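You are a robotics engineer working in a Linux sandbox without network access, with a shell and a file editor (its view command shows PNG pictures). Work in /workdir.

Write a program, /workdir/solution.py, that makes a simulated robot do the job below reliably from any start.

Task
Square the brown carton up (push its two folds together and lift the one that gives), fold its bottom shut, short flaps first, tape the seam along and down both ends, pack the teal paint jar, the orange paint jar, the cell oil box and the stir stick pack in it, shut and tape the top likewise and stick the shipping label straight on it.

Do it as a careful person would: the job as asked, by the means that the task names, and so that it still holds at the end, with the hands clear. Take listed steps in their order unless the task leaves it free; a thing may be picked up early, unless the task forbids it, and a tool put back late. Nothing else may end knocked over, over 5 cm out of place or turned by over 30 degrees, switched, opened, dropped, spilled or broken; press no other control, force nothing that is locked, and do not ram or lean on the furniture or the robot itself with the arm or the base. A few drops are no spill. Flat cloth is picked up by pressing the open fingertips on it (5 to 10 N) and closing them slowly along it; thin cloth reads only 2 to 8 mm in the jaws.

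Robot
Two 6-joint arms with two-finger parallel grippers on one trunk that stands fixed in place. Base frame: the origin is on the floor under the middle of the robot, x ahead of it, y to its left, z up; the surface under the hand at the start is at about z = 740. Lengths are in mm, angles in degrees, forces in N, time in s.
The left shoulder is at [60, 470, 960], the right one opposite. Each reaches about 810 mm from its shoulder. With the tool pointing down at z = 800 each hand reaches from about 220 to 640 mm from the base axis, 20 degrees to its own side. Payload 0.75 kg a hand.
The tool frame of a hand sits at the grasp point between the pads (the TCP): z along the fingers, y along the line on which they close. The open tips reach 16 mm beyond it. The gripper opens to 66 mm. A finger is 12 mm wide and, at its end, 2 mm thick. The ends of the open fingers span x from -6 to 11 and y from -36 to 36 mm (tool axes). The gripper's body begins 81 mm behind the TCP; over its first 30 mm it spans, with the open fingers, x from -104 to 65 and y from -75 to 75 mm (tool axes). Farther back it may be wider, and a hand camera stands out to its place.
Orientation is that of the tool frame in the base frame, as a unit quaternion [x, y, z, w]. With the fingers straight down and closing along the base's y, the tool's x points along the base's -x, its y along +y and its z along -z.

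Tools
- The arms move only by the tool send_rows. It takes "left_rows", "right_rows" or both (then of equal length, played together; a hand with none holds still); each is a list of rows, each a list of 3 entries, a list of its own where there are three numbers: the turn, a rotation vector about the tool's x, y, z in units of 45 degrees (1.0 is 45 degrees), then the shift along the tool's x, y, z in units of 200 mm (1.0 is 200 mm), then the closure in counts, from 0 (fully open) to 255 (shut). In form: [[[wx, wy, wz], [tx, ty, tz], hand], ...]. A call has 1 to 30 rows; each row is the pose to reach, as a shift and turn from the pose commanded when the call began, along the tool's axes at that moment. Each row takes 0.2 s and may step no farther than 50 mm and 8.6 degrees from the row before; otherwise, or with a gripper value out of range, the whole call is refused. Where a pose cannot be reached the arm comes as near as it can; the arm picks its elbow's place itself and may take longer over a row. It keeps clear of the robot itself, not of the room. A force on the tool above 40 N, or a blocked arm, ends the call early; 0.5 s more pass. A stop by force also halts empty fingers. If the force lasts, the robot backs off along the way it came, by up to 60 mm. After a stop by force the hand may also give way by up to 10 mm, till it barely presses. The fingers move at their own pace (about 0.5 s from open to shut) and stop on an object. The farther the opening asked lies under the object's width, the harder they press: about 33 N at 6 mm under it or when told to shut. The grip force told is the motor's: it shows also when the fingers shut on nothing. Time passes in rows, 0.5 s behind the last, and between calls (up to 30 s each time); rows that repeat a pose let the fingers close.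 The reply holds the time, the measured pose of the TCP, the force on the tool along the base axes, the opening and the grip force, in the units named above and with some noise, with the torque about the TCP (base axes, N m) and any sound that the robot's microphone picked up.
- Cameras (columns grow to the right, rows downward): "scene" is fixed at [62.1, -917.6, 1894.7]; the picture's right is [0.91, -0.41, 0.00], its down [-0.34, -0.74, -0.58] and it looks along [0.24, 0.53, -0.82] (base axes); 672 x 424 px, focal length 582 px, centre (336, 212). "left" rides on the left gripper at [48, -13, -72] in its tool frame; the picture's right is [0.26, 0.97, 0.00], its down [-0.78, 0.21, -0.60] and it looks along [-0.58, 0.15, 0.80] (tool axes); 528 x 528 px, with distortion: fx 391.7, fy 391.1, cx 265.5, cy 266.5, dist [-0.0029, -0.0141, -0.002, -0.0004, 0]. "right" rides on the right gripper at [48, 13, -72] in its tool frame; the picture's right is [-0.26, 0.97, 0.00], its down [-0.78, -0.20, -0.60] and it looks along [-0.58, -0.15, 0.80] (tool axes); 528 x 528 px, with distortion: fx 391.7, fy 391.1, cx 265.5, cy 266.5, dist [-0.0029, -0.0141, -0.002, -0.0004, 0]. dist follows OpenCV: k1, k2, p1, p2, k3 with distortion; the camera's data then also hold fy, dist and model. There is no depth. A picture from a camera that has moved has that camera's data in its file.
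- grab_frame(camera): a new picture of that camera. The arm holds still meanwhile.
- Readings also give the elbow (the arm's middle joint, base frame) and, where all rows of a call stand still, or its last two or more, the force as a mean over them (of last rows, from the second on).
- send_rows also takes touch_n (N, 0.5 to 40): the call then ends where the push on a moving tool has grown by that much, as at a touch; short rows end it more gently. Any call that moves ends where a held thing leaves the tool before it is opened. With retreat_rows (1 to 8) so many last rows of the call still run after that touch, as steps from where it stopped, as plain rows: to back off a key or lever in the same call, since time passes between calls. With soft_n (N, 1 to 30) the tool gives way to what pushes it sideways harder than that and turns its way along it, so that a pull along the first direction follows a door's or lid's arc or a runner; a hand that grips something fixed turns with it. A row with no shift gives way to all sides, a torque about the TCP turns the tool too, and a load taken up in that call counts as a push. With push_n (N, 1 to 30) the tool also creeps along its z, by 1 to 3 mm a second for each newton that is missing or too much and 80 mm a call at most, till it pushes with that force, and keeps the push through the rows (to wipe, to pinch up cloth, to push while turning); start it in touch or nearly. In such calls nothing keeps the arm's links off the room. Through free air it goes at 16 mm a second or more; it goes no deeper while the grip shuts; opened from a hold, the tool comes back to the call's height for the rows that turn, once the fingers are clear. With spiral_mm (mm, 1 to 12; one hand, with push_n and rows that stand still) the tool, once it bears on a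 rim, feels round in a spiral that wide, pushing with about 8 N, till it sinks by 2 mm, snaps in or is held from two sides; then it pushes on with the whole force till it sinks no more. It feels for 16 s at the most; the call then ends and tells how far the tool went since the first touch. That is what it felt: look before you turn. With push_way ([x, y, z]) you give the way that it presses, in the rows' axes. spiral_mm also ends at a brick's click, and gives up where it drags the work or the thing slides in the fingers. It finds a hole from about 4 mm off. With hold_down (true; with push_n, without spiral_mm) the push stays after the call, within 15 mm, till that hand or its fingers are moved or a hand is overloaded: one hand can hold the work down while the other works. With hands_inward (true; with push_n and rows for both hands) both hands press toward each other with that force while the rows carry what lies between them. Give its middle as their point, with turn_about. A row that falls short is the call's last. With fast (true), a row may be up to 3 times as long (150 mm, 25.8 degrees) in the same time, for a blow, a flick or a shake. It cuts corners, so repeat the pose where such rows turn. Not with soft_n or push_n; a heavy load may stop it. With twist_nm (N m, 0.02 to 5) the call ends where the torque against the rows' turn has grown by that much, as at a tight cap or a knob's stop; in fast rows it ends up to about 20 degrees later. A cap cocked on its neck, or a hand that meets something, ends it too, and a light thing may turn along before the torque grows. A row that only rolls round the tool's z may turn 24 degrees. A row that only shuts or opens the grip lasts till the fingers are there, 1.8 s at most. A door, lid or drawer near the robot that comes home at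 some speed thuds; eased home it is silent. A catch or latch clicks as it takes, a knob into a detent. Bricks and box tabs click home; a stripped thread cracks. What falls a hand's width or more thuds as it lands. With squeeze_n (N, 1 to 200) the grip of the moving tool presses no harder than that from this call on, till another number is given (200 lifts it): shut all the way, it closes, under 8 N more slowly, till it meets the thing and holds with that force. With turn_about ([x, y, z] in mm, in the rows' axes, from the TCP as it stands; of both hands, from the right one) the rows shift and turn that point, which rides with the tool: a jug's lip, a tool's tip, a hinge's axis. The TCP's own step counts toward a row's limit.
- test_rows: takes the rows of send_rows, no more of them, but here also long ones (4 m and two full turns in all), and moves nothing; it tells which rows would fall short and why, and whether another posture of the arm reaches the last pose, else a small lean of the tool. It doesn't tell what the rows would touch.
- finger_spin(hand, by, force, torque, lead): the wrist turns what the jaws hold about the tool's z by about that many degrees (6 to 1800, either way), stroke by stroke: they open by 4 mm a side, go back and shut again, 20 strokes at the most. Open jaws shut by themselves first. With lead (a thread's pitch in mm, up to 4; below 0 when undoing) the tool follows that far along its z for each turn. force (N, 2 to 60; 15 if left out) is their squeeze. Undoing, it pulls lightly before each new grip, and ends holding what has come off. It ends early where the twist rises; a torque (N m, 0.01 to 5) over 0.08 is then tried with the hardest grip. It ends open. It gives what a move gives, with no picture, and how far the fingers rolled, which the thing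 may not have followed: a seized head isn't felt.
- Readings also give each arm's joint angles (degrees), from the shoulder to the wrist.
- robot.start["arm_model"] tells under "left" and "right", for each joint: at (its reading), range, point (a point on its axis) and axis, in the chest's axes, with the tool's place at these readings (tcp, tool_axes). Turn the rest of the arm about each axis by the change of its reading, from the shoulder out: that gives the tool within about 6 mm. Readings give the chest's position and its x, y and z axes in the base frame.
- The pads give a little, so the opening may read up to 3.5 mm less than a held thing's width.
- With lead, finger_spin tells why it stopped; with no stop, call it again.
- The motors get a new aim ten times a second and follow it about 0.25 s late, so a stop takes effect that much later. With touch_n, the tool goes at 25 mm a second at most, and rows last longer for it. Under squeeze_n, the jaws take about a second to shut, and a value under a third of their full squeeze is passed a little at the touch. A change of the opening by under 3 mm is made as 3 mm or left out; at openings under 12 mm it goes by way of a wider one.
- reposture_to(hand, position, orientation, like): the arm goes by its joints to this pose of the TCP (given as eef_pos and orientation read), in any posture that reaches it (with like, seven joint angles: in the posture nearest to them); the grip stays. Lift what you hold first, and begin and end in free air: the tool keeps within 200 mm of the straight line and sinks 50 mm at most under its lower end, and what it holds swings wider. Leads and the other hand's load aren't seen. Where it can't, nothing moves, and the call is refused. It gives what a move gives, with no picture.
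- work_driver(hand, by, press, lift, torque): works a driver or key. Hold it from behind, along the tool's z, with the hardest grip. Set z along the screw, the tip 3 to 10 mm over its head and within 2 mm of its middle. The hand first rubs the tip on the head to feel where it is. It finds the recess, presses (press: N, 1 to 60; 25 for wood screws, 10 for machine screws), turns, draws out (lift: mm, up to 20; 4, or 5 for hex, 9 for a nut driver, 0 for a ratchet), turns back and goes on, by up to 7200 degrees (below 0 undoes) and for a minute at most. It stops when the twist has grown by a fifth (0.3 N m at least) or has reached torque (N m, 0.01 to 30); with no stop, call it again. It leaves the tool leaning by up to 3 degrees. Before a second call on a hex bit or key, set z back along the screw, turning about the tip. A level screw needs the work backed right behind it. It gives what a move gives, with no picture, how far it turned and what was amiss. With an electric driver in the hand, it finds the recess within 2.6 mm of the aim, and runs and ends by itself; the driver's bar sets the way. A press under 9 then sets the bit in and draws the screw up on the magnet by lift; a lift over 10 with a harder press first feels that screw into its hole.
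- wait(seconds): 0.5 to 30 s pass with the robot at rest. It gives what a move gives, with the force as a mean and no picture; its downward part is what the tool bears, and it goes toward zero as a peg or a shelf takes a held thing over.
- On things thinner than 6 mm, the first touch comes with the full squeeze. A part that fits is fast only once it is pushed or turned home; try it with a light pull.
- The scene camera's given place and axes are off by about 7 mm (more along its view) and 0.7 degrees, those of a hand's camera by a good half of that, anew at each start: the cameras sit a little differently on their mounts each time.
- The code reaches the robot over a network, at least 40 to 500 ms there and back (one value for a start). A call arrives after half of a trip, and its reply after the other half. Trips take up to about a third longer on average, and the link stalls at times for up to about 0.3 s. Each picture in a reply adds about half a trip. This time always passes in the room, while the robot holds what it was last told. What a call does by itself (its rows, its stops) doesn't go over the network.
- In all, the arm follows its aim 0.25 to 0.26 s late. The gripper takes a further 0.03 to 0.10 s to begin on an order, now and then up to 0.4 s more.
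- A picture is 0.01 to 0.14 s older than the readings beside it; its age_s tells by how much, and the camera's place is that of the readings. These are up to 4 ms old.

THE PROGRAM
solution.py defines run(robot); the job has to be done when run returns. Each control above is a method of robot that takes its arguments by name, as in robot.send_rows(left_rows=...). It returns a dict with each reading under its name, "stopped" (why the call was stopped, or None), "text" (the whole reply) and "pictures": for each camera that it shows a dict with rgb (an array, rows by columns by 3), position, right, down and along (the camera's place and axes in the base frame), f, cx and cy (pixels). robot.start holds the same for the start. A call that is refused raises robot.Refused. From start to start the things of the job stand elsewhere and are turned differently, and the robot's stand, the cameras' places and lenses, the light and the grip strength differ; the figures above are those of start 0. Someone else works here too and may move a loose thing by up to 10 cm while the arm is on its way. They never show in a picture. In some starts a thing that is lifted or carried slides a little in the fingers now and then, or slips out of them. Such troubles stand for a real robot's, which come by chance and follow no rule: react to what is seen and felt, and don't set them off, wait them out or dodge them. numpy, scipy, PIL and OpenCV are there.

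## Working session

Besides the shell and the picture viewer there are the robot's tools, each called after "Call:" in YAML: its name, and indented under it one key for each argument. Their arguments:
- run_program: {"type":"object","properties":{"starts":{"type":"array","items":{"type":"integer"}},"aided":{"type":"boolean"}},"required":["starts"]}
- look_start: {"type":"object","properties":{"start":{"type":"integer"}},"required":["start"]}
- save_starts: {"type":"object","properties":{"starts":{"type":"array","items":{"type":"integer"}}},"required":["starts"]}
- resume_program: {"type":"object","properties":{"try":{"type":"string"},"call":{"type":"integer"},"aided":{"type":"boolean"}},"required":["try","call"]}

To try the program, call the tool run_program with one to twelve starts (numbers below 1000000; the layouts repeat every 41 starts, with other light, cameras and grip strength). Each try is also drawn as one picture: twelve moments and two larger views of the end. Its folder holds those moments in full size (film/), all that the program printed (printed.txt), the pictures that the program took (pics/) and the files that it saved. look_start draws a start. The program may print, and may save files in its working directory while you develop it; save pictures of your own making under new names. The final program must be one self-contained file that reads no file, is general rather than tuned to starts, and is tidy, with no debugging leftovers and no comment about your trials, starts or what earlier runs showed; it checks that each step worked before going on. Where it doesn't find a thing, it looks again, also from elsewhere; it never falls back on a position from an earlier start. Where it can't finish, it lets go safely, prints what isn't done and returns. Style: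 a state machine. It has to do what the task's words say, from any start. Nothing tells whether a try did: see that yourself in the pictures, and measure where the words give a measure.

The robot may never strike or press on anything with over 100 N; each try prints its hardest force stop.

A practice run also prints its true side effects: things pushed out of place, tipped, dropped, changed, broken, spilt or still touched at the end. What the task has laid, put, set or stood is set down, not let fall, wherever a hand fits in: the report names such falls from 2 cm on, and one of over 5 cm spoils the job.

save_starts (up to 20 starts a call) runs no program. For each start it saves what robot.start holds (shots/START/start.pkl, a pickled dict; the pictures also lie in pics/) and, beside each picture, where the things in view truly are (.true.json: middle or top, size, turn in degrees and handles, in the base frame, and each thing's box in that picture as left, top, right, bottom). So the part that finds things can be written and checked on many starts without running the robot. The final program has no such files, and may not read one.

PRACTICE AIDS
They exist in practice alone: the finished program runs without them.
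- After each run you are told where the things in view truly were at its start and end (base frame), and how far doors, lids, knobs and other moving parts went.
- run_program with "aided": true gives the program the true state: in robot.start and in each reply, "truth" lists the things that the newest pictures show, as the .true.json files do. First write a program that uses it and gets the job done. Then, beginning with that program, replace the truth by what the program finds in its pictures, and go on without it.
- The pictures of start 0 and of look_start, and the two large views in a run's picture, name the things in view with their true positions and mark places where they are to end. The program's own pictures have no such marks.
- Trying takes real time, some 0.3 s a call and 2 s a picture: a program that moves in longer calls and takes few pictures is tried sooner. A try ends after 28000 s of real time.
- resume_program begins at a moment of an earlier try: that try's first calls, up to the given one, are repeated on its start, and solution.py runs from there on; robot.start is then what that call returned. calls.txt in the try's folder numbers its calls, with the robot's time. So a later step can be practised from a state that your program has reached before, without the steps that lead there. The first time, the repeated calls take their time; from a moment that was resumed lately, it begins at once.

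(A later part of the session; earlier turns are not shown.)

```bash
cd /workdir && cat src/74_tape.py src/76_pack.py src/78_label.py src/90_main.py
```

```text
# ---------------------------------------------------------------- taping

ROLL, ROLLER = vec(131, 26, 0), vec(236, -35, 0)    # from the handle's middle
HANDLE = 24
BITE = vec(40, 0, -4)
GRIP = Pose(vec(39, 0, -6), aim(0, 37, 180))    # once the gun has drooped
GUN_OUTLINE = [(x, y, z) for z in (-29, 29) for x, y in (
    (248, -35), (236, -47), (189, 25), (173, 64), (134, 80), (95, 64))]
STRIP = np.vstack([drum(24, -24, 24) + ROLLER, cuboid(1, 1, -24, 24) + (160, 20, 0)])

# The roller's way: s, h, the handle's slope, how far the gun yields in the
# grip, the lean of the surface's normal toward the left end, and the force.
READY = ((-165, 50, 90), (-165, 10, 90), (-150, -40, 93), (-136, -64, 93))
NEAR_END = ((-120, -66, 93, 1, -90, 1), (-119, -62, 93, 6.5, -90, 6),
            (-119, -44, 93, 6.5, -90, 6), (-119, -26, 93, 6.5, -90, 6),
            (-119, -10, 93, 6.5, -90, 6), (-121, -8, 92, 1, -90, 0),
            (-120, 8, 87, 1, -90, 0), (-112, 18, 80, 1, 0, 0),
            (-96, 17, 75, 1, 0, 0), (-94, 10, 74, 1, 0, 13),
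            (-79, 10, 70, 1, 0, 13), (-55, 10, 66, 2, 0, 13))
ALONG = ((-25, 10, 66, 2, 0, 13), (10, 10, 65, 2, 0, 13), (45, 10, 63, 2, 0, 13),
         (75, 10, 60, 3, 0, 12), (100, 10, 57, 3, 0, 12))
FAR_END = ((102, 15, 55, 0, 0, 0), (122, 13, 51, 0, 0, 0),
           (128, 2, 48, 0, 0, 0), (126, -12, 45, 0, 0, 0),
           (119, -13, 42, -2, 90, 1), (119, -13, 41, -5.5, 90, 6),
           (119, -30, 41, -5.5, 90, 6), (119, -46, 41, -5.5, 90, 6),
           (119, -63, 41, -5.5, 90, 6))
CUT = ((119, -64, 52, -5.5, 90, 5), (122, -64, 60, -5.5, 90, 5))
AWAY = ((148, -60, 64), (142, 45, 72), (-60, 70, 68))


def take_gun(job):
    """Lift the gun in a light grip, so that it droops until its handle bears
    against the palm, and only then hold it fast."""
    rig, right = job.rig, job.right
    gun = frame(job.find_again(GUN, right, distance=360), HANDLE_HEIGHT)
    right.grip = OPEN
    poses = job.enter(right, *[
        [bite.raised(110), bite.raised(22), bite]
        for off in (0, 5, -5, 10, -10)
        for bite in [gun.then(Pose(BITE, aim(off, 55, 180)))]], enough=5)
    job.confirm(GUN, right)
    above = right.goal
    rig.reach(right, poses[1], mm=20)
    rig.track(right=[poses[2].raised(8), poses[2]])
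    job.grasp(right, above, squeeze_n=16)
    right.carry(4.3, GRIP.local(vec(115, 10, 0)), GRIP.local(vec(*GUN_OUTLINE)))
    rig.go(right, poses[0], mm=12)
    rig.grip(right, SHUT, squeeze_n=200)
    check_grip(right, GUN.name, HANDLE)


def sight_gun(job):
    """The right hand's pose in the gun's axes, as the left camera sees it. A
    glare may hide the top of the roll."""
    def grip(tilt, x, z):
        return Pose(GRIP.p + (x, 0, z), rot_y(tilt) @ GRIP.R)

    def parts(tilt, x, z, glare=0):
        gun = job.right.pose.raised(-TABLE).then(grip(tilt, x, z).inverse())
        return [gun.at(drum(108, -24, 24) + ROLL + (glare, 0, 0)), gun.at(STRIP)]

    shape = Shape("tape", TAPE, 360, parts, more=1, play=(2, 2, .01))
    views = [job.rig.look(job.left)]
    quality, values = best_of(fit(shape, (0, 0, 0, tilt, 0, 0), views, 35, 99)
                              for tilt in (0, -5, 4))
    require(quality > .35 and abs(values[3]) < 9, "the gun sits badly in the hand")
    return grip(*values[3:])


def rolling(box, grip, s, h, slope, lag=0):
    """The hand's pose that has the roller over the seam and the handle rising
    ahead by a slope, when the gun yields in the grip by the angle lag."""
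    def axes(angle):
        down = -cos(angle) * box.along - sin(angle) * UP
        return np.c_[down, np.cross(down, box.across), -box.across]

    return Pose(box.at(s, 0, h) - axes(slope) @ (ROLLER - grip.p),
                axes(slope + lag) @ grip.R)


def roll_along(job, grip, way):
    rig, right, box = job.rig, job.right, job.box
    right.pusher = grip.local(ROLLER)
    for *key, lean, force in way:
        normal = sin(lean) * box.along + cos(lean) * UP
        rig.play(rig.plan(None, rolling(box, grip, *key), 6, 2.5),
                 push={right: -force * normal})
        require(right.lag < 25, "the gun is caught")
        rig.learn(right, .35)


def seam_holds(box):
    """The left hand's options to press both long flaps down with open jaws, and
    then to make room for the gun and press on the far one."""
    return [[tips_at(box.at(62, n, h), box.aim(180, dip)) for n, h in (
        (0, 85), (0, 55), (0, 42), (0, 30), (0, 18), (0, 9), (0, 4),
        (0, 34), (75, 39))]
        + [tips_at(box.at(15, 54, h), box.aim(115, 49, roll)) for h in (30, -1)]
        for dip in (42, 34) for roll in (-90, 90)]


def hold_beside(job, way):
    rig, left = job.rig, job.left
    rig.go(left, way[0], mm=8)
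    left.grip = SHUT
    rig.reach(left, way[1:3], mm=15)
    rig.go(left, way[3], mm=8, relax=False)
    rig.move(way[3], push={left: -15 * UP}, relax=False)


def lay_tape(job):
    """Run the gun up the right end, along the seam and down the left end."""
    rig, left, right, box = job.rig, job.left, job.right, job.box

    def poses(grip, way):
        return [rolling(box, grip, *key[:4]) for key in way]

    whole = READY + NEAR_END + ALONG + FAR_END + AWAY
    left.grip = OPEN
    hold = job.enter(left, *seam_holds(box))
    rig.settle(left)
    job.enter(right, poses(GRIP, whole))
    check_grip(right, GUN.name, HANDLE)
    grip = sight_gun(job)
    require(right.follow(right.goal, poses(grip, whole)),
            "the gun sits badly in the hand")
    job.confirm_box(left)
    rig.track(left=hold[1:7])
    rig.move(hold[6], push={left: -20 * UP}, relax=False)
    rig.reach(right, poses(grip, READY[1:]), mm=14)
    roll_along(job, grip, NEAR_END)
    hold_beside(job, hold[7:])
    roll_along(job, grip, ALONG + FAR_END)
    rig.heard.clear()
    for key in CUT:
        if "snap" not in "".join(rig.heard):
            roll_along(job, grip, [key])
    rig.go(right, poses(grip, AWAY), mm=15)
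    rig.go(left, left.target.backed(70))


def shows_tape(view, box, s, h):
    """Tape is redder than the card on both sides of it."""
    red, green, _ = sample(view.rgb, view.pixels(np.array([
        [box.at(s, middle + n, h) for n in range(-9, 10, 2)]
        for middle in (0, -50, 50)]))).mean(1).T + 1
    return red[0] / green[0] > 1.045 * max(red[1:] / green[1:])


def check_tape(job):
    job.find_box()
    box = job.box
    for arm, end in ((job.left, LEFT), (job.right, RIGHT)):
        view = job.watch(arm, box.at(end * HALF_LONG, 0, 0), 280,
                         *azimuth(-end * box.along) - vec(0, 20, 40))
        require(all(shows_tape(view, box, end * s, 0) for s in range(5, 96, 15)),
                "the tape does not cover the seam")
        require(all(shows_tape(view, box, end * HALF_LONG, h) for h in (-14, -36)),
                "the tape does not reach down both ends")


def tape(job):
    """Tape the seam along and down both ends."""
    place_box(job, spot_for(job), 25, 6)
    take_gun(job)
    lay_tape(job)
    job.put_back(job.right)
    check_tape(job)
    job.flaps = ALL_DOWN




# ---------------------------------------------------------------- packing

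def roll_over(job):
    """Carry the carton to its stand between the fingertips of both hands, which
    press on its end walls, and roll it over there."""
    place_box(job, spot_for(job), 40, 10)
    rig, left, right, box = job.rig, job.left, job.right, job.box
    place = stand_for(job, ON_BOTTOM, job.turn_y)
    depth, gap, seam = 69, 44, place.seam
    steep, flat = 64, 11        # in between, the tips' corners do not grip
    start = box.at(0, 0, -depth)
    low, high, end = (vec(*place.centre[:2], z)
                      for z in (start[2], TABLE + 155, TABLE + depth))

    def hand(arm, twist, centre, seam, dip, roll=0, out=0):
        az = seam if arm is right else seam + 180
        middle = centre - (HALF_LONG - 1 + out) * heading(az)
        level = tips_at(middle, aim(az, 0, twist + arm.side * roll))
        return level.turned(aim(az, dip) @ aim(az, 0).T,
                            middle + (gap / 2 + 1) * UP)

    def course(sense):
        return ([(start + up * UP, box.seam, steep, 0, 16) for up in (70, 0)]
                + [(start + up * UP, box.seam, steep) for up in (0, 14)]
                + [((start + low) / 2 + 14 * UP, (box.seam + seam) / 2, steep),
                   (low + 10 * UP, seam, 55), (low, seam, 45), (low, seam, flat)]
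                + [(high, seam, 0, sense * roll) for roll in (0, 60, 120, 180)]
                + [(end + up * UP, seam, flat, 180) for up in (12, -2)])

    def easiest(arm, sense):
        return max([(margin, twist) for twist in (90, -90)
                    for margin, _ in branches(arm, [
                        hand(arm, twist, *key) for key in course(sense)])],
                   default=(-1, 90))

    rated = {sense: [easiest(arm, sense) for arm in rig.arms]
             for sense in (1, -1)}
    sense = max(rated, key=lambda sense: min(rated[sense]))
    keys = course(sense)

    def both(*keys):
        return [[hand(arm, twist, *key) for key in keys]
                for arm, (_, twist) in zip(rig.arms, rated[sense])]

    def squeeze(key, force=10, mm=12):
        inward = force * heading(key[1])
        rig.move(*both(key), relax=False, push={left: -inward, right: inward},
                 mm=mm, deg=5)
        require(norm(left.pose.p - right.pose.p)
                > norm(left.target.p - right.target.p) - 13,
                "the carton slipped from between the hands")

    left.grip = right.grip = closure(gap)
    for arm, poses in zip(rig.arms, both(*keys)):
        job.enter(arm, poses)
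    job.confirm_box(left, right)
    rig.move(*both(keys[1]), mm=20)
    rig.settle(left, right)
    squeeze(keys[2], force=3, mm=5)
    for key in keys[2:-2]:
        squeeze(key)
    job.flaps = ALL_UP
    job.stands(place)
    for key in keys[-2:]:
        squeeze(key)
    rig.move(*both((end, seam, flat, 180, 8)), mm=5)
    rig.move(*both((end + 40 * UP, seam, 20, 180, 14),
                   (end + 130 * UP, seam, 25, 180, 35)))


def turn_over(job):
    if job.box.top == ON_FLAPS:
        roll_over(job)
    require(max(job.find_box()) < 20, "the carton does not stand open")


def holding(good, foot, axes):
    """The pose with the fingertips well below the top of a good."""
    depth = min(20, good.size[2] - 10)
    middle = foot + (good.size[2] - depth / 2) * UP
    return tips_at(middle - depth / 2 * axes[:, 2] / axes[2, 2], axes)


def sides(good, thing):
    """The azimuths in which the fingers can point to take a good."""
    if good.round:
        return range(5, 360, 30)
    return azimuth(thing.R[:, 0]) + vec(0, 180)


def footing(job, good):
    """The height of what a good stands on."""
    place = frame(job.seen[BOARD.name]).local(frame(job.seen[good.name]).p)
    return BOARD_TOP if np.abs(place).max() < 100 else 0


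def find_good(job, good):
    shape = good_shape(good, footing(job, good))
    return frame(job.find_again(shape, job.left, distance=300))


def pick(job, arm, good, ways):
    """Take a good. ways(its pose) gives the options, each a list of poses from
    above the grasp on; the chosen one is returned."""
    rig, foot = job.rig, footing(job, good)
    shape = good_shape(good, foot)
    thing = frame(job.find_again(shape, arm, distance=300), foot)
    arm.grip = closure(good.size[1] + 18)
    poses, above = job.enter(arm, *ways(thing))[1:], arm.goal
    rig.reach(arm, poses[0].raised(45), mm=20)
    seen = frame(job.confirm(shape, arm, within=8), foot)
    poses[0] = poses[0].shifted(seen.p - thing.p)
    require(rig.track(**{arm.name: [poses[0].raised(up) for up in (28, 14, 0)]},
                      limit=20), f"the fingers met the {good.name}")
    job.grasp(arm, above, squeeze_n=14)
    check_grip(arm, good.name, good.size[1])
    arm.carry(1, outline=[(x * good.size[0], 0, 45) for x in (-.5, .5)])
    return poses


def bring(job, arm, good, way, mm=20):
    job.rig.go(arm, way, mm=mm)
    check_grip(arm, good.name, good.size[1])


def release(job, arm, good, place):
    rig = job.rig
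    bring(job, arm, good, place.raised(22), mm=12)
    rig.settle(arm)
    rig.track(**{arm.name: [place.raised(10)]})
    rig.go(arm, place, mm=5, relax=False)
    arm.carry()
    del job.taken[arm]
    rig.grip(arm, closure(good.size[1] + 9), squeeze_n=200)
    rig.go(arm, place.raised(30), mm=10, relax=False)


def crowding(job, good, box):
    """How much room the hand lacks between a good and the carton."""
    return max(0, RELAY - (frame(job.seen[good.name]).p - box.centre) @ box.along)


def pass_on(job, good):
    """The left hand sets a good down beside the carton."""
    left, box = job.left, job.box
    relay = box.at(RELAY, 0, TABLE - box.top)

    def ways(thing):
        require(crowding(job, good, box) < 20,
                f"the {good.name} is too close to the carton")
        return [[grasp.raised(90), grasp, grasp.raised(55), put.raised(63), put]
                for dip in (80, 70, 90, 60) for roll in (0, 180)
                for az in sides(good, thing)
                for grasp in [holding(good, thing.p, aim(az, dip, roll))]
                for put in [holding(good, relay, box.aim(-90, dip, roll))]]

    poses = pick(job, left, good, ways)
    bring(job, left, good, poses[1], mm=12)
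    bring(job, left, good, poses[2])
    release(job, left, good, poses[3])
    job.seen[good.name] = vec(*relay[:2], box.seam - 90)
    job.rig.go(left, poses[3].shifted(40 * box.along + 110 * UP))
    job.park(left)


def stow(job, good):
    """The right hand puts a good from beside the carton into it."""
    right, box = job.right, job.box
    s, n, height = good.place
    facing, high = -90 * np.sign(n), 246 - good.size[2]
    put = holding(good, box.at(s, n, TABLE + height - box.top),
                  rot_z(box.seam + facing) @ rot_y(FITTING_DIP - good.dip)
                  @ rot_x(max(0, s / 3.5)) @ aim(0, good.dip))
    over = put.shifted((high - height) * UP - (s * box.along + n * box.across) / 3)

    def ways(thing):
        az = min(sides(good, thing),
                 key=lambda az: abs(wrap(az - box.seam + 90)))
        grasp = holding(good, thing.p + good.ahead * heading(az), aim(az, good.dip))
        lifted = Pose(grasp.p + high * UP, aim(az, FITTING_DIP))
        between = Pose((lifted.p + over.p) / 2, box.aim(facing / 2 - 45, FITTING_DIP))
        return [[lifted, grasp, lifted, between, over, put.raised(75), put]]

    poses = pick(job, right, good, ways)
    bring(job, right, good, poses[0].raised(20), mm=8)
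    bring(job, right, good, poses[1:4])
    bring(job, right, good, poses[4], mm=14)
    release(job, right, good, put)
    job.rig.go(right, over)


def pack(job, good):
    find_good(job, good)
    stand = stand_for(job, ON_BOTTOM)
    x, y, top = stand.at(-crowding(job, good, stand), 0, 0)
    place_box(job, Box(x, y, stand.seam, top), 18, 12)
    pass_on(job, good)
    stow(job, good)



# ---------------------------------------------------------------- the label

LABEL_LINE = 32         # beside the seam, on the far flap
PINCH = 48              # from the label's middle to where it is pinched

# Which hand takes the label and which one helps, how far the fingers point off
# the label's length, and a place for the carton that suits both hands.
Pinch = namedtuple("Pinch", "arm helper off place")


def peeling(job, pinch):
    """The way to the end that stands out from the feeder, and up with it."""
    label = frame(job.seen[LABEL.name], LABEL_HEIGHT)
    bite = label.then(Pose(vec(-PINCH, 0, 1),
                           aim(pinch.off, 22 + pinch.off / 10, -90)))
    return [bite.backed(8).shifted(label.R @ (-back, 0, up)) for back, up in (
        (35, 60), (30, 0), (0, 0), (10, 25), (30, 115))]


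def laying(box, pinch):
    """The way that lets the label's free end touch the carton first and then
    lays the rest down taut."""
    side, off = pinch.arm.side, pinch.off
    return [Pose(box.at(side * (slack - PINCH), LABEL_LINE, h),
                 rot_z(azimuth(side * box.along)) @ rot_y(20)
                 @ rot_x(-lean * off) @ aim(off, 0, -90)).backed(8)
            for slack, h, lean in ((15, 85, 0), (15, 50, 0), (8, 35, .05),
                                   (3, 21, .13), (0, 8, .2))]


def tacking(box, pinch):
    """The helper's options to come down on the label's free end."""
    point = box.at(41 * pinch.arm.side, LABEL_LINE + 18, 0)
    az = azimuth(point - pinch.helper.shoulder)
    return [[press.backed(50).raised(50), press.raised(15), press]
            for dip in (80, 65, 40, 33) for press in [tips_at(point, aim(az, dip))]]


def best_pinch(job):
    def merit(pinch):
        box = pinch.place
        poses = peeling(job, pinch) + laying(box, pinch)
        return min(ease(pinch.arm, poses), ease(pinch.helper, *tacking(box, pinch)),
                   8, box.block.clearance(poses[1].at(BODY_POINTS)) / 4)

    left, right = job.rig.arms
    return max((Pinch(arm, helper, off, Box(x, y, SEAM, ON_BOTTOM))
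                for arm, helper, x, ys in (
                    (left, right, job.spot[0], (-160, -220)),
                    (right, left, max(job.spot[0] - 40, 350), (-275, -290)))
                for y in ys for off in (-20, -10, -30, -40)), key=merit)


def take_label(job, pinch):
    rig, arm = job.rig, pinch.arm
    job.find_again(LABEL, arm, distance=300)
    poses = peeling(job, pinch)
    require(job.box.block.clearance(poses[1].at(BODY_POINTS)) > 5,
            "the carton is in the way of the label")
    arm.grip = closure(24)
    job.enter(arm, poses + laying(job.box, pinch))
    above = arm.goal
    job.confirm(LABEL, arm, None, within=8)
    rig.reach(arm, poses[1], mm=15)
    rig.go(arm, poses[2], mm=8, relax=False)
    job.grasp(arm, above)
    rig.go(arm, poses[3], mm=5)
    rig.go(arm, poses[4], mm=10)
    rig.reach(arm, laying(job.box, pinch)[0], mm=20)
    require(fit(LABEL, job.seen[LABEL.name], [rig.look()], 8, 99).quality < .6,
            "the label has stayed on its feeder")


def lay_label(job, pinch):
    """Lay the label down. It clings to the lower finger, so the helper holds it
    on the carton while that finger is drawn out."""
    rig, arm, helper = job.rig, pinch.arm, pinch.helper
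    try:
        job.confirm_box()
    except Trouble:
        job.find_box(helper)
        rig.reach(arm, laying(job.box, pinch)[0], mm=20)
    box = job.box
    tack, posture = choose(helper, tacking(box, pinch))
    rig.go(arm, laying(box, pinch)[1:], mm=5, relax=False)
    del job.taken[arm]
    helper.grip = SHUT
    job.swing(helper, posture)
    rig.go(helper, tack[1], mm=20)
    rig.go(helper, tack[2], mm=5, push={helper: -9 * UP})
    rig.grip(arm, closure(10))
    clear = arm.target.shifted(-26 * arm.side * box.along + 3 * UP)
    rig.go(arm, [clear, clear.backed(30).raised(50)], mm=8)
    rig.go(helper, tack[1::-1], mm=15)
    job.park(arm)


def find_label(job):
    """The pose of the label on the carton."""
    job.park(job.left)
    job.find_box(job.right)
    box = job.box
    guess = *box.at(0, LABEL_LINE, 0)[:2], box.seam
    label = frame(job.locate(STUCK, guess, job.right, distance=300), box.top - TABLE)
    require(box.block.clearance(label.p - 20 * UP) < -15,
            "the label is not on the carton")
    return label


def stick_label(job):
    pinch = best_pinch(job)
    place_box(job, pinch.place, 16, 10)
    job.park(pinch.helper)
    take_label(job, pinch)
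    lay_label(job, pinch)
    find_label(job)


def press_label(job):
    """Press the label on from end to end, and see that it is straight."""
    rig, right = job.rig, job.right
    label = find_label(job)
    right.grip = closure(40)
    for pose in job.enter(right, *[
            [label.then(tips_at(vec(s, 0, 14), aim(0, 88, roll)))
             for s in range(-48, 49, 16)] for roll in (0, 180)]):
        rig.go(right, pose, mm=12)
        rig.go(right, pose.raised(-14), mm=5, push={right: -10 * UP})
        rig.go(right, pose, mm=8)
    rig.go(right, right.target.raised(50))
    require(abs(wrap(azimuth(find_label(job).R[:, 0]) - job.box.seam)) < 8,
            "the label is not straight")


# ---------------------------------------------------------------- the states

def let_go(job):
    """Put back what the hands hold and take them clear of the work."""
    rig = job.rig
    job.taken = {arm: taken for arm, taken in job.taken.items()
                 if arm.gap > taken.gap / 2 - 2}
    for arm in rig.arms:
        if arm not in job.taken:
            arm.carry()
            with suppress(Trouble):
                rig.grip(arm, closure(arm.gap + 12), relax=True, squeeze_n=200)
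    for arm in (job.right, job.left):
        steep = arm.target.R[2, 2] < -.8
        with suppress(Trouble):
            if arm.tips[2] < TABLE + 270 and not steep:
                rig.go(arm, arm.target.backed(45), mm=15)
        with suppress(Trouble):
            while headroom(arm, arm.goal, job.heaps) < 10:
                rig.go(arm, arm.target.raised(50), mm=15)
        with suppress(Trouble):
            if arm in job.taken:
                job.put_back(arm)
            job.park(arm)


# What a state does, the next state, and the state to go on from after trouble.
State = namedtuple("State", "action then retry", defaults=[None])
STATES = {
    "calibrate": State(lambda job: calibrate(job.rig), "survey"),
    "survey": State(survey, "clear space"),
    "clear space": State(clear_space, "bring carton"),
    "bring carton": State(bring_flat, "square up"),
    "square up": State(open_carton, "stand up", "bring carton"),
    "stand up": State(stand_carton, "fold bottom short flaps"),
    "fold bottom short flaps": State(fold_shorts, "fold bottom long flaps"),
    "fold bottom long flaps": State(fold_longs, "tape bottom"),
    "tape bottom": State(tape, "turn over"),
    "turn over": State(turn_over, "pack teal jar"),
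    "pack teal jar": State(partial(pack, good=GOODS[0]), "pack orange jar"),
    "pack orange jar": State(partial(pack, good=GOODS[1]), "pack cell oil"),
    "pack cell oil": State(partial(pack, good=GOODS[2]), "pack stir sticks"),
    "pack stir sticks": State(partial(pack, good=GOODS[3]), "fold top short flaps"),
    "fold top short flaps": State(fold_shorts, "fold top long flaps"),
    "fold top long flaps": State(fold_longs, "tape top"),
    "tape top": State(tape, "stick label"),
    "stick label": State(stick_label, "press label"),
    "press label": State(press_label, "restore board"),
    "restore board": State(restore_board, None)}
ATTEMPTS = 6


def step(job, name, troubles):
    """Work one state. Returns the next one, or None at the end."""
    state = STATES[name]
    try:
        state.action(job)
        return state.then
    except Trouble as trouble:
        print(f"{name}: {trouble}")
    troubles[name] += 1
    if troubles[name] < ATTEMPTS:
        let_go(job)
        return state.retry or name
    print("not done:", ", ".join(list(STATES)[list(STATES).index(name):]))
    return None


def run(robot):
    job, troubles = Job(robot), Counter()
    name = "calibrate"
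    while name:
        name = step(job, name, troubles)
    let_go(job)
```

```bash
cd /workdir && cat dev/lb.py; cat dev/tp.py; cat dev/p.py; ls runs/141_start155
```

```text
"lb.py RUNGLOB: label relative to the hand that holds it"
from hook import *
for d in sorted(sum([glob.glob(f'/workdir/runs/{x}*') for x in sys.argv[1].split(',')],[])):
    rows=[]; arm=None; left=0
    for n,k,v in load(d+'/states.bin'):
        if n<700: continue
        j,_,T,_=pickle.loads(v)
        if j.state!='stick label': continue
        if j.taken: arm=list(j.taken)[0].name; left=4
        if left:
            left-=1; a=getattr(j,arm); t=T['shipping label']; u=unit(a.pose.R[:,2]*(1,1,0)); A=np.c_[u,np.cross(UP,u),UP]
            rows.append(f"{n} z{a.tips[2]-740:.0f} g{a.gap:.0f} "+(I((vec(*t['centre'])+vec(*j.dshift,0)-a.tips)@A)+'t%d'%t['tilt'] if t['n']==n else '-'))
    print(d[-3:],arm,*rows,sep=' | ')
"tp.py RUNGLOB: the taped faces unfolded from the check pictures -> dev/a.png"
from hook import *
import re
rows=[]
for d in sorted(sum([glob.glob(f'/workdir/runs/{x}*') for x in sys.argv[1].split(',')],[])):
    fs=sorted(glob.glob(d+'/L*.pkl'),key=lambda f:int(re.search(r'L(\d+)',f)[1])); S={n:v for n,k,v in load(d+'/states.bin')}; row=[]
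    st=[pickle.load(open(f,'rb'))['state'] for f in fs]
    for state in('tape bottom','tape top'):
        two=[f for f,s in zip(fs,st) if s==state][-2:]; im=np.zeros((121,400,3),np.uint8)
        for f,end in zip(two,(1,-1)):
            n=int(re.search(r'L(\d+)',f)[1])
            if n-1 not in S: continue
            box=pickle.loads(S[n-1])[0].box; v=view(f)
            u=np.arange(200)[None,:,None]; w=np.arange(-60,61)[:,None,None]
            pts=box.centre+end*np.minimum(u,HALF_LONG)*box.along+w*box.across-(np.maximum(0,u-HALF_LONG)+1)*UP
            part=sample(v.rgb,v.pixels(pts)).astype(float)
            for a,b in((0,109),(109,200)): part[:,a:b]*=vec(190,160,130)/np.median(part[:20,a:b].reshape(-1,3),0)
            part=np.clip(part,0,255).astype(np.uint8)[:,:,::-1]
            if end==1: im[:,:200]=part[:,::-1]
            else: im[:,200:]=part
        im[60,::6]=0; im[::6,[200-108-50,200+108+50]]=(255,0,0)
        cv2.putText(im,d[-3:]+state[4:],(2,12),0,.4,(255,255,255)); row.append(cv2.copyMakeBorder(im,1,1,1,1,0))
    rows.append(np.hstack(row))
if len(rows)%2: rows.append(rows[0]*0)
cv2.imwrite('/workdir/dev/a.png',np.vstack([np.hstack(rows[i:i+2]) for i in range(0,len(rows),2)]))
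"p.py RUNGLOB [FROM TO]: goods in true box axes"
from hook import *
def rel(j,T,age):
    f,b=vec(*T['brown carton']['centre']),vec(*T['back wall']['centre'])
    B=Box(*((f+b)/2)[:2],j.box.seam+wrap(T['brown carton']['yaw']-j.box.seam,180),ON_BOTTOM); A=np.c_[B.along,B.across,UP]
    return B,A,' '.join(g.name[0]+I([*((vec(*t['centre'])-B.centre)@A)[:2],t['foot_top_z'][0]-740,t['tilt']]+([] if g.round else [wrap(t['yaw']-B.seam,90)])) for g in GOODS for t in [T[g.name]] if t['n']>=age and abs((vec(*t['centre'])-B.centre)@B.along)<260)
if __name__=='__main__':
  for d in sorted(sum([glob.glob(f'/workdir/runs/{x}*') for x in sys.argv[1].split(',')],[])):
    want=['fold top short flaps','fold top long flaps']
    for n,k,v in load(d+'/states.bin'):
        if len(sys.argv)>2:
            if int(sys.argv[2])<=n<=int(sys.argv[3]):
                j,_,T,_=pickle.loads(v); B,A,s=rel(j,T,n); print(n,'r'+I((j.right.tips-vec(*j.dshift,0)-B.centre)@A),'F'+I(j.right.force@A),'g%.0f'%j.right.gap,s)
        elif n>450:
            j,_,T,_=pickle.loads(v)
            if j.state==want[0]:
                B,A,s=rel(j,T,n-200); print(d[-3:],s,'est'+I(((j.box.centre-B.centre-vec(*j.dshift,0))@A)[:2])); break
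L003_scene.pkl
L003_scene.png
L005_scene.pkl
L005_scene.png
L007_left.pkl
L007_left.png
L009_left.pkl
L009_left.png
L011_left.pkl
L011_left.png
L013_left.pkl
L013_left.png
L015_left.pkl
L015_left.png
L017_left.pkl
L017_left.png
L019_left.pkl
L019_left.png
L021_left.pkl
L021_left.png
L023_left.pkl
L023_left.png
L025_left.pkl
L025_left.png
L027_left.pkl
L027_left.png
L029_left.pkl
L029_left.png
L031_left.pkl
L031_left.png
L034_left.pkl
L034_left.png
L036_left.pkl
L036_left.png
L039_right.pkl
L039_right.png
L041_right.pkl
L041_right.png
L043_right.pkl
L043_right.png
L045_right.pkl
L045_right.png
L047_right.pkl
L047_right.png
L049_right.pkl
L049_right.png
L051_right.pkl
L051_right.png
L054_right.pkl
L054_right.png
L056_right.pkl
L056_right.png
L058_right.pkl
L058_right.png
L060_right.pkl
L060_right.png
L062_right.pkl
L062_right.png
L064_right.pkl
L064_right.png
L066_right.pkl
L066_right.png
L068_right.pkl
L068_right.png
L074_left.pkl
L074_left.png
L076_left.pkl
L076_left.png
L079_right.pkl
L079_right.png
L081_right.pkl
L081_right.png
L083_right.pkl
L083_right.png
L085_scene.pkl
L085_scene.png
L087_left.pkl
L087_left.png
L088_scene.pkl
L088_scene.png
L090_left.pkl
L090_left.png
L091_scene.pkl
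L091_scene.png
L093_left.pkl
L093_left.png
L094_scene.pkl
L094_scene.png
L096_left.pkl
L096_left.png
L097_scene.pkl
L097_scene.png
L099_left.pkl
L099_left.png
L100_scene.pkl
L100_scene.png
L109_left.pkl
L109_left.png
L110_scene.pkl
L110_scene.png
L119_left.pkl
L119_left.png
L120_scene.pkl
L120_scene.png
L122_left.pkl
L122_left.png
L124_right.pkl
L124_right.png
L125_scene.pkl
L125_scene.png
L135_left.pkl
L135_left.png
L137_right.pkl
L137_right.png
L138_scene.pkl
L138_scene.png
L141_left.pkl
L141_left.png
L142_right.pkl
L142_right.png
L143_scene.pkl
L143_scene.png
L177_left.pkl
L177_left.png
L179_right.pkl
L179_right.png
L180_scene.pkl
L180_scene.png
L182_left.pkl
L182_left.png
L184_right.pkl
L184_right.png
L185_scene.pkl
L185_scene.png
L188_right.pkl
L188_right.png
L189_scene.pkl
L189_scene.png
L198_left.pkl
L198_left.png
L200_right.pkl
L200_right.png
L201_scene.pkl
L201_scene.png
L203_left.pkl
L203_left.png
L204_scene.pkl
L204_scene.png
L229_right.pkl
L229_right.png
L230_scene.pkl
L230_scene.png
L278_left.pkl
L278_left.png
L280_right.pkl
L280_right.png
L281_scene.pkl
L281_scene.png
L284_left.pkl
L284_left.png
L285_right.pkl
L285_right.png
L286_scene.pkl
L286_scene.png
L301_left.pkl
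L301_left.png
L303_right.pkl
L303_right.png
L304_scene.pkl
L304_scene.png
L306_left.pkl
L306_left.png
L308_right.pkl
L308_right.png
L309_scene.pkl
L309_scene.png
L311_right.pkl
L311_right.png
L312_scene.pkl
L312_scene.png
L315_right.pkl
L315_right.png
L329_left.pkl
L329_left.png
L330_left.pkl
L330_left.png
L331_scene.pkl
L331_scene.png
L382_left.pkl
L382_left.png
L385_right.pkl
L385_right.png
L386_scene.pkl
L386_scene.png
L388_left.pkl
L388_left.png
L390_right.pkl
L390_right.png
L392_left.pkl
L392_left.png
L394_right.pkl
L394_right.png
L395_scene.pkl
L395_scene.png
L398_left.pkl
L398_left.png
L399_right.pkl
L399_right.png
L400_scene.pkl
L400_scene.png
L420_left.pkl
L420_left.png
L423_right.pkl
L423_right.png
L424_scene.pkl
L424_scene.png
L426_left.pkl
L426_left.png
L427_scene.pkl
L427_scene.png
L429_left.pkl
L429_left.png
L431_right.pkl
L431_right.png
L432_scene.pkl
L432_scene.png
L434_left.pkl
L434_left.png
L435_scene.pkl
L435_scene.png
L443_left.pkl
L443_left.png
L445_right.pkl
L445_right.png
L446_scene.pkl
L446_scene.png
L448_left.pkl
L448_left.png
L449_scene.pkl
L449_scene.png
L452_left.pkl
L452_left.png
L468_right.pkl
L468_right.png
L469_scene.pkl
L469_scene.png
L472_right.pkl
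L472_right.png
L487_right.pkl
L487_right.png
L489_left.pkl
L489_left.png
L490_scene.pkl
L490_scene.png
L492_left.pkl
L492_left.png
L494_right.pkl
L494_right.png
L495_scene.pkl
L495_scene.png
L497_left.pkl
L497_left.png
L498_scene.pkl
L498_scene.png
L502_left.pkl
L502_left.png
L518_right.pkl
L518_right.png
L519_scene.pkl
L519_scene.png
L522_right.pkl
L522_right.png
L538_right.pkl
L538_right.png
L540_left.pkl
L540_left.png
L541_scene.pkl
L541_scene.png
L543_left.pkl
L543_left.png
L545_right.pkl
L545_right.png
L546_scene.pkl
L546_scene.png
L548_left.pkl
L548_left.png
L549_scene.pkl
L549_scene.png
L552_left.pkl
L552_left.png
L569_right.pkl
L569_right.png
L570_scene.pkl
L570_scene.png
L574_right.pkl
L574_right.png
L590_right.pkl
L590_right.png
L592_left.pkl
L592_left.png
L593_scene.pkl
L593_scene.png
L595_left.pkl
L595_left.png
L597_right.pkl
L597_right.png
L598_scene.pkl
L598_scene.png
L600_left.pkl
L600_left.png
L601_scene.pkl
L601_scene.png
L605_left.pkl
L605_left.png
L622_right.pkl
L622_right.png
L623_scene.pkl
L623_scene.png
L627_right.pkl
L627_right.png
L642_right.pkl
L642_right.png
L644_left.pkl
L644_left.png
L646_right.pkl
L646_right.png
L647_scene.pkl
L647_scene.png
L650_left.pkl
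L650_left.png
L651_scene.pkl
L651_scene.png
L678_right.pkl
L678_right.png
L679_scene.pkl
L679_scene.png
L726_right.pkl
L726_right.png
L728_left.pkl
L728_left.png
L730_right.pkl
L730_right.png
L731_scene.pkl
L731_scene.png
L734_left.pkl
L734_left.png
L735_right.pkl
L735_right.png
L736_scene.pkl
L736_scene.png
L751_left.pkl
L751_left.png
L753_right.pkl
L753_right.png
L754_scene.pkl
L754_scene.png
L756_left.pkl
L756_left.png
L758_right.pkl
L758_right.png
L759_scene.pkl
L759_scene.png
L761_right.pkl
L761_right.png
L762_scene.pkl
L762_scene.png
L765_right.pkl
L765_right.png
L777_left.pkl
L777_left.png
L778_left.pkl
L778_left.png
L779_scene.pkl
L779_scene.png
L830_left.pkl
L830_left.png
L833_right.pkl
L833_right.png
L834_scene.pkl
L834_scene.png
L836_left.pkl
L836_left.png
L838_right.pkl
L838_right.png
L840_left.pkl
L840_left.png
L842_right.pkl
L842_right.png
L843_scene.pkl
L843_scene.png
L853_left.pkl
L853_left.png
L855_right.pkl
L855_right.png
L856_scene.pkl
L856_scene.png
L859_left.pkl
L859_left.png
L860_scene.pkl
L860_scene.png
L862_left.pkl
L862_left.png
L863_scene.pkl
L863_scene.png
L872_scene.pkl
L872_scene.png
L873_scene.pkl
L873_scene.png
L883_right.pkl
L883_right.png
L884_scene.pkl
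L884_scene.png
L886_right.pkl
L886_right.png
L887_scene.pkl
L887_scene.png
L889_right.pkl
L889_right.png
L890_scene.pkl
L890_scene.png
L892_right.pkl
L892_right.png
L893_scene.pkl
L893_scene.png
L918_right.pkl
L918_right.png
L919_scene.pkl
L919_scene.png
L921_right.pkl
L921_right.png
L922_scene.pkl
L922_scene.png
L924_left.pkl
L924_left.png
L925_scene.pkl
L925_scene.png
L935_left.pkl
L935_left.png
L936_scene.pkl
L936_scene.png
L945_left.pkl
L945_left.png
L946_scene.pkl
L946_scene.png
calls.txt
film
film.png
log.txt
pics
printed.txt
solution.py
states.bin
```

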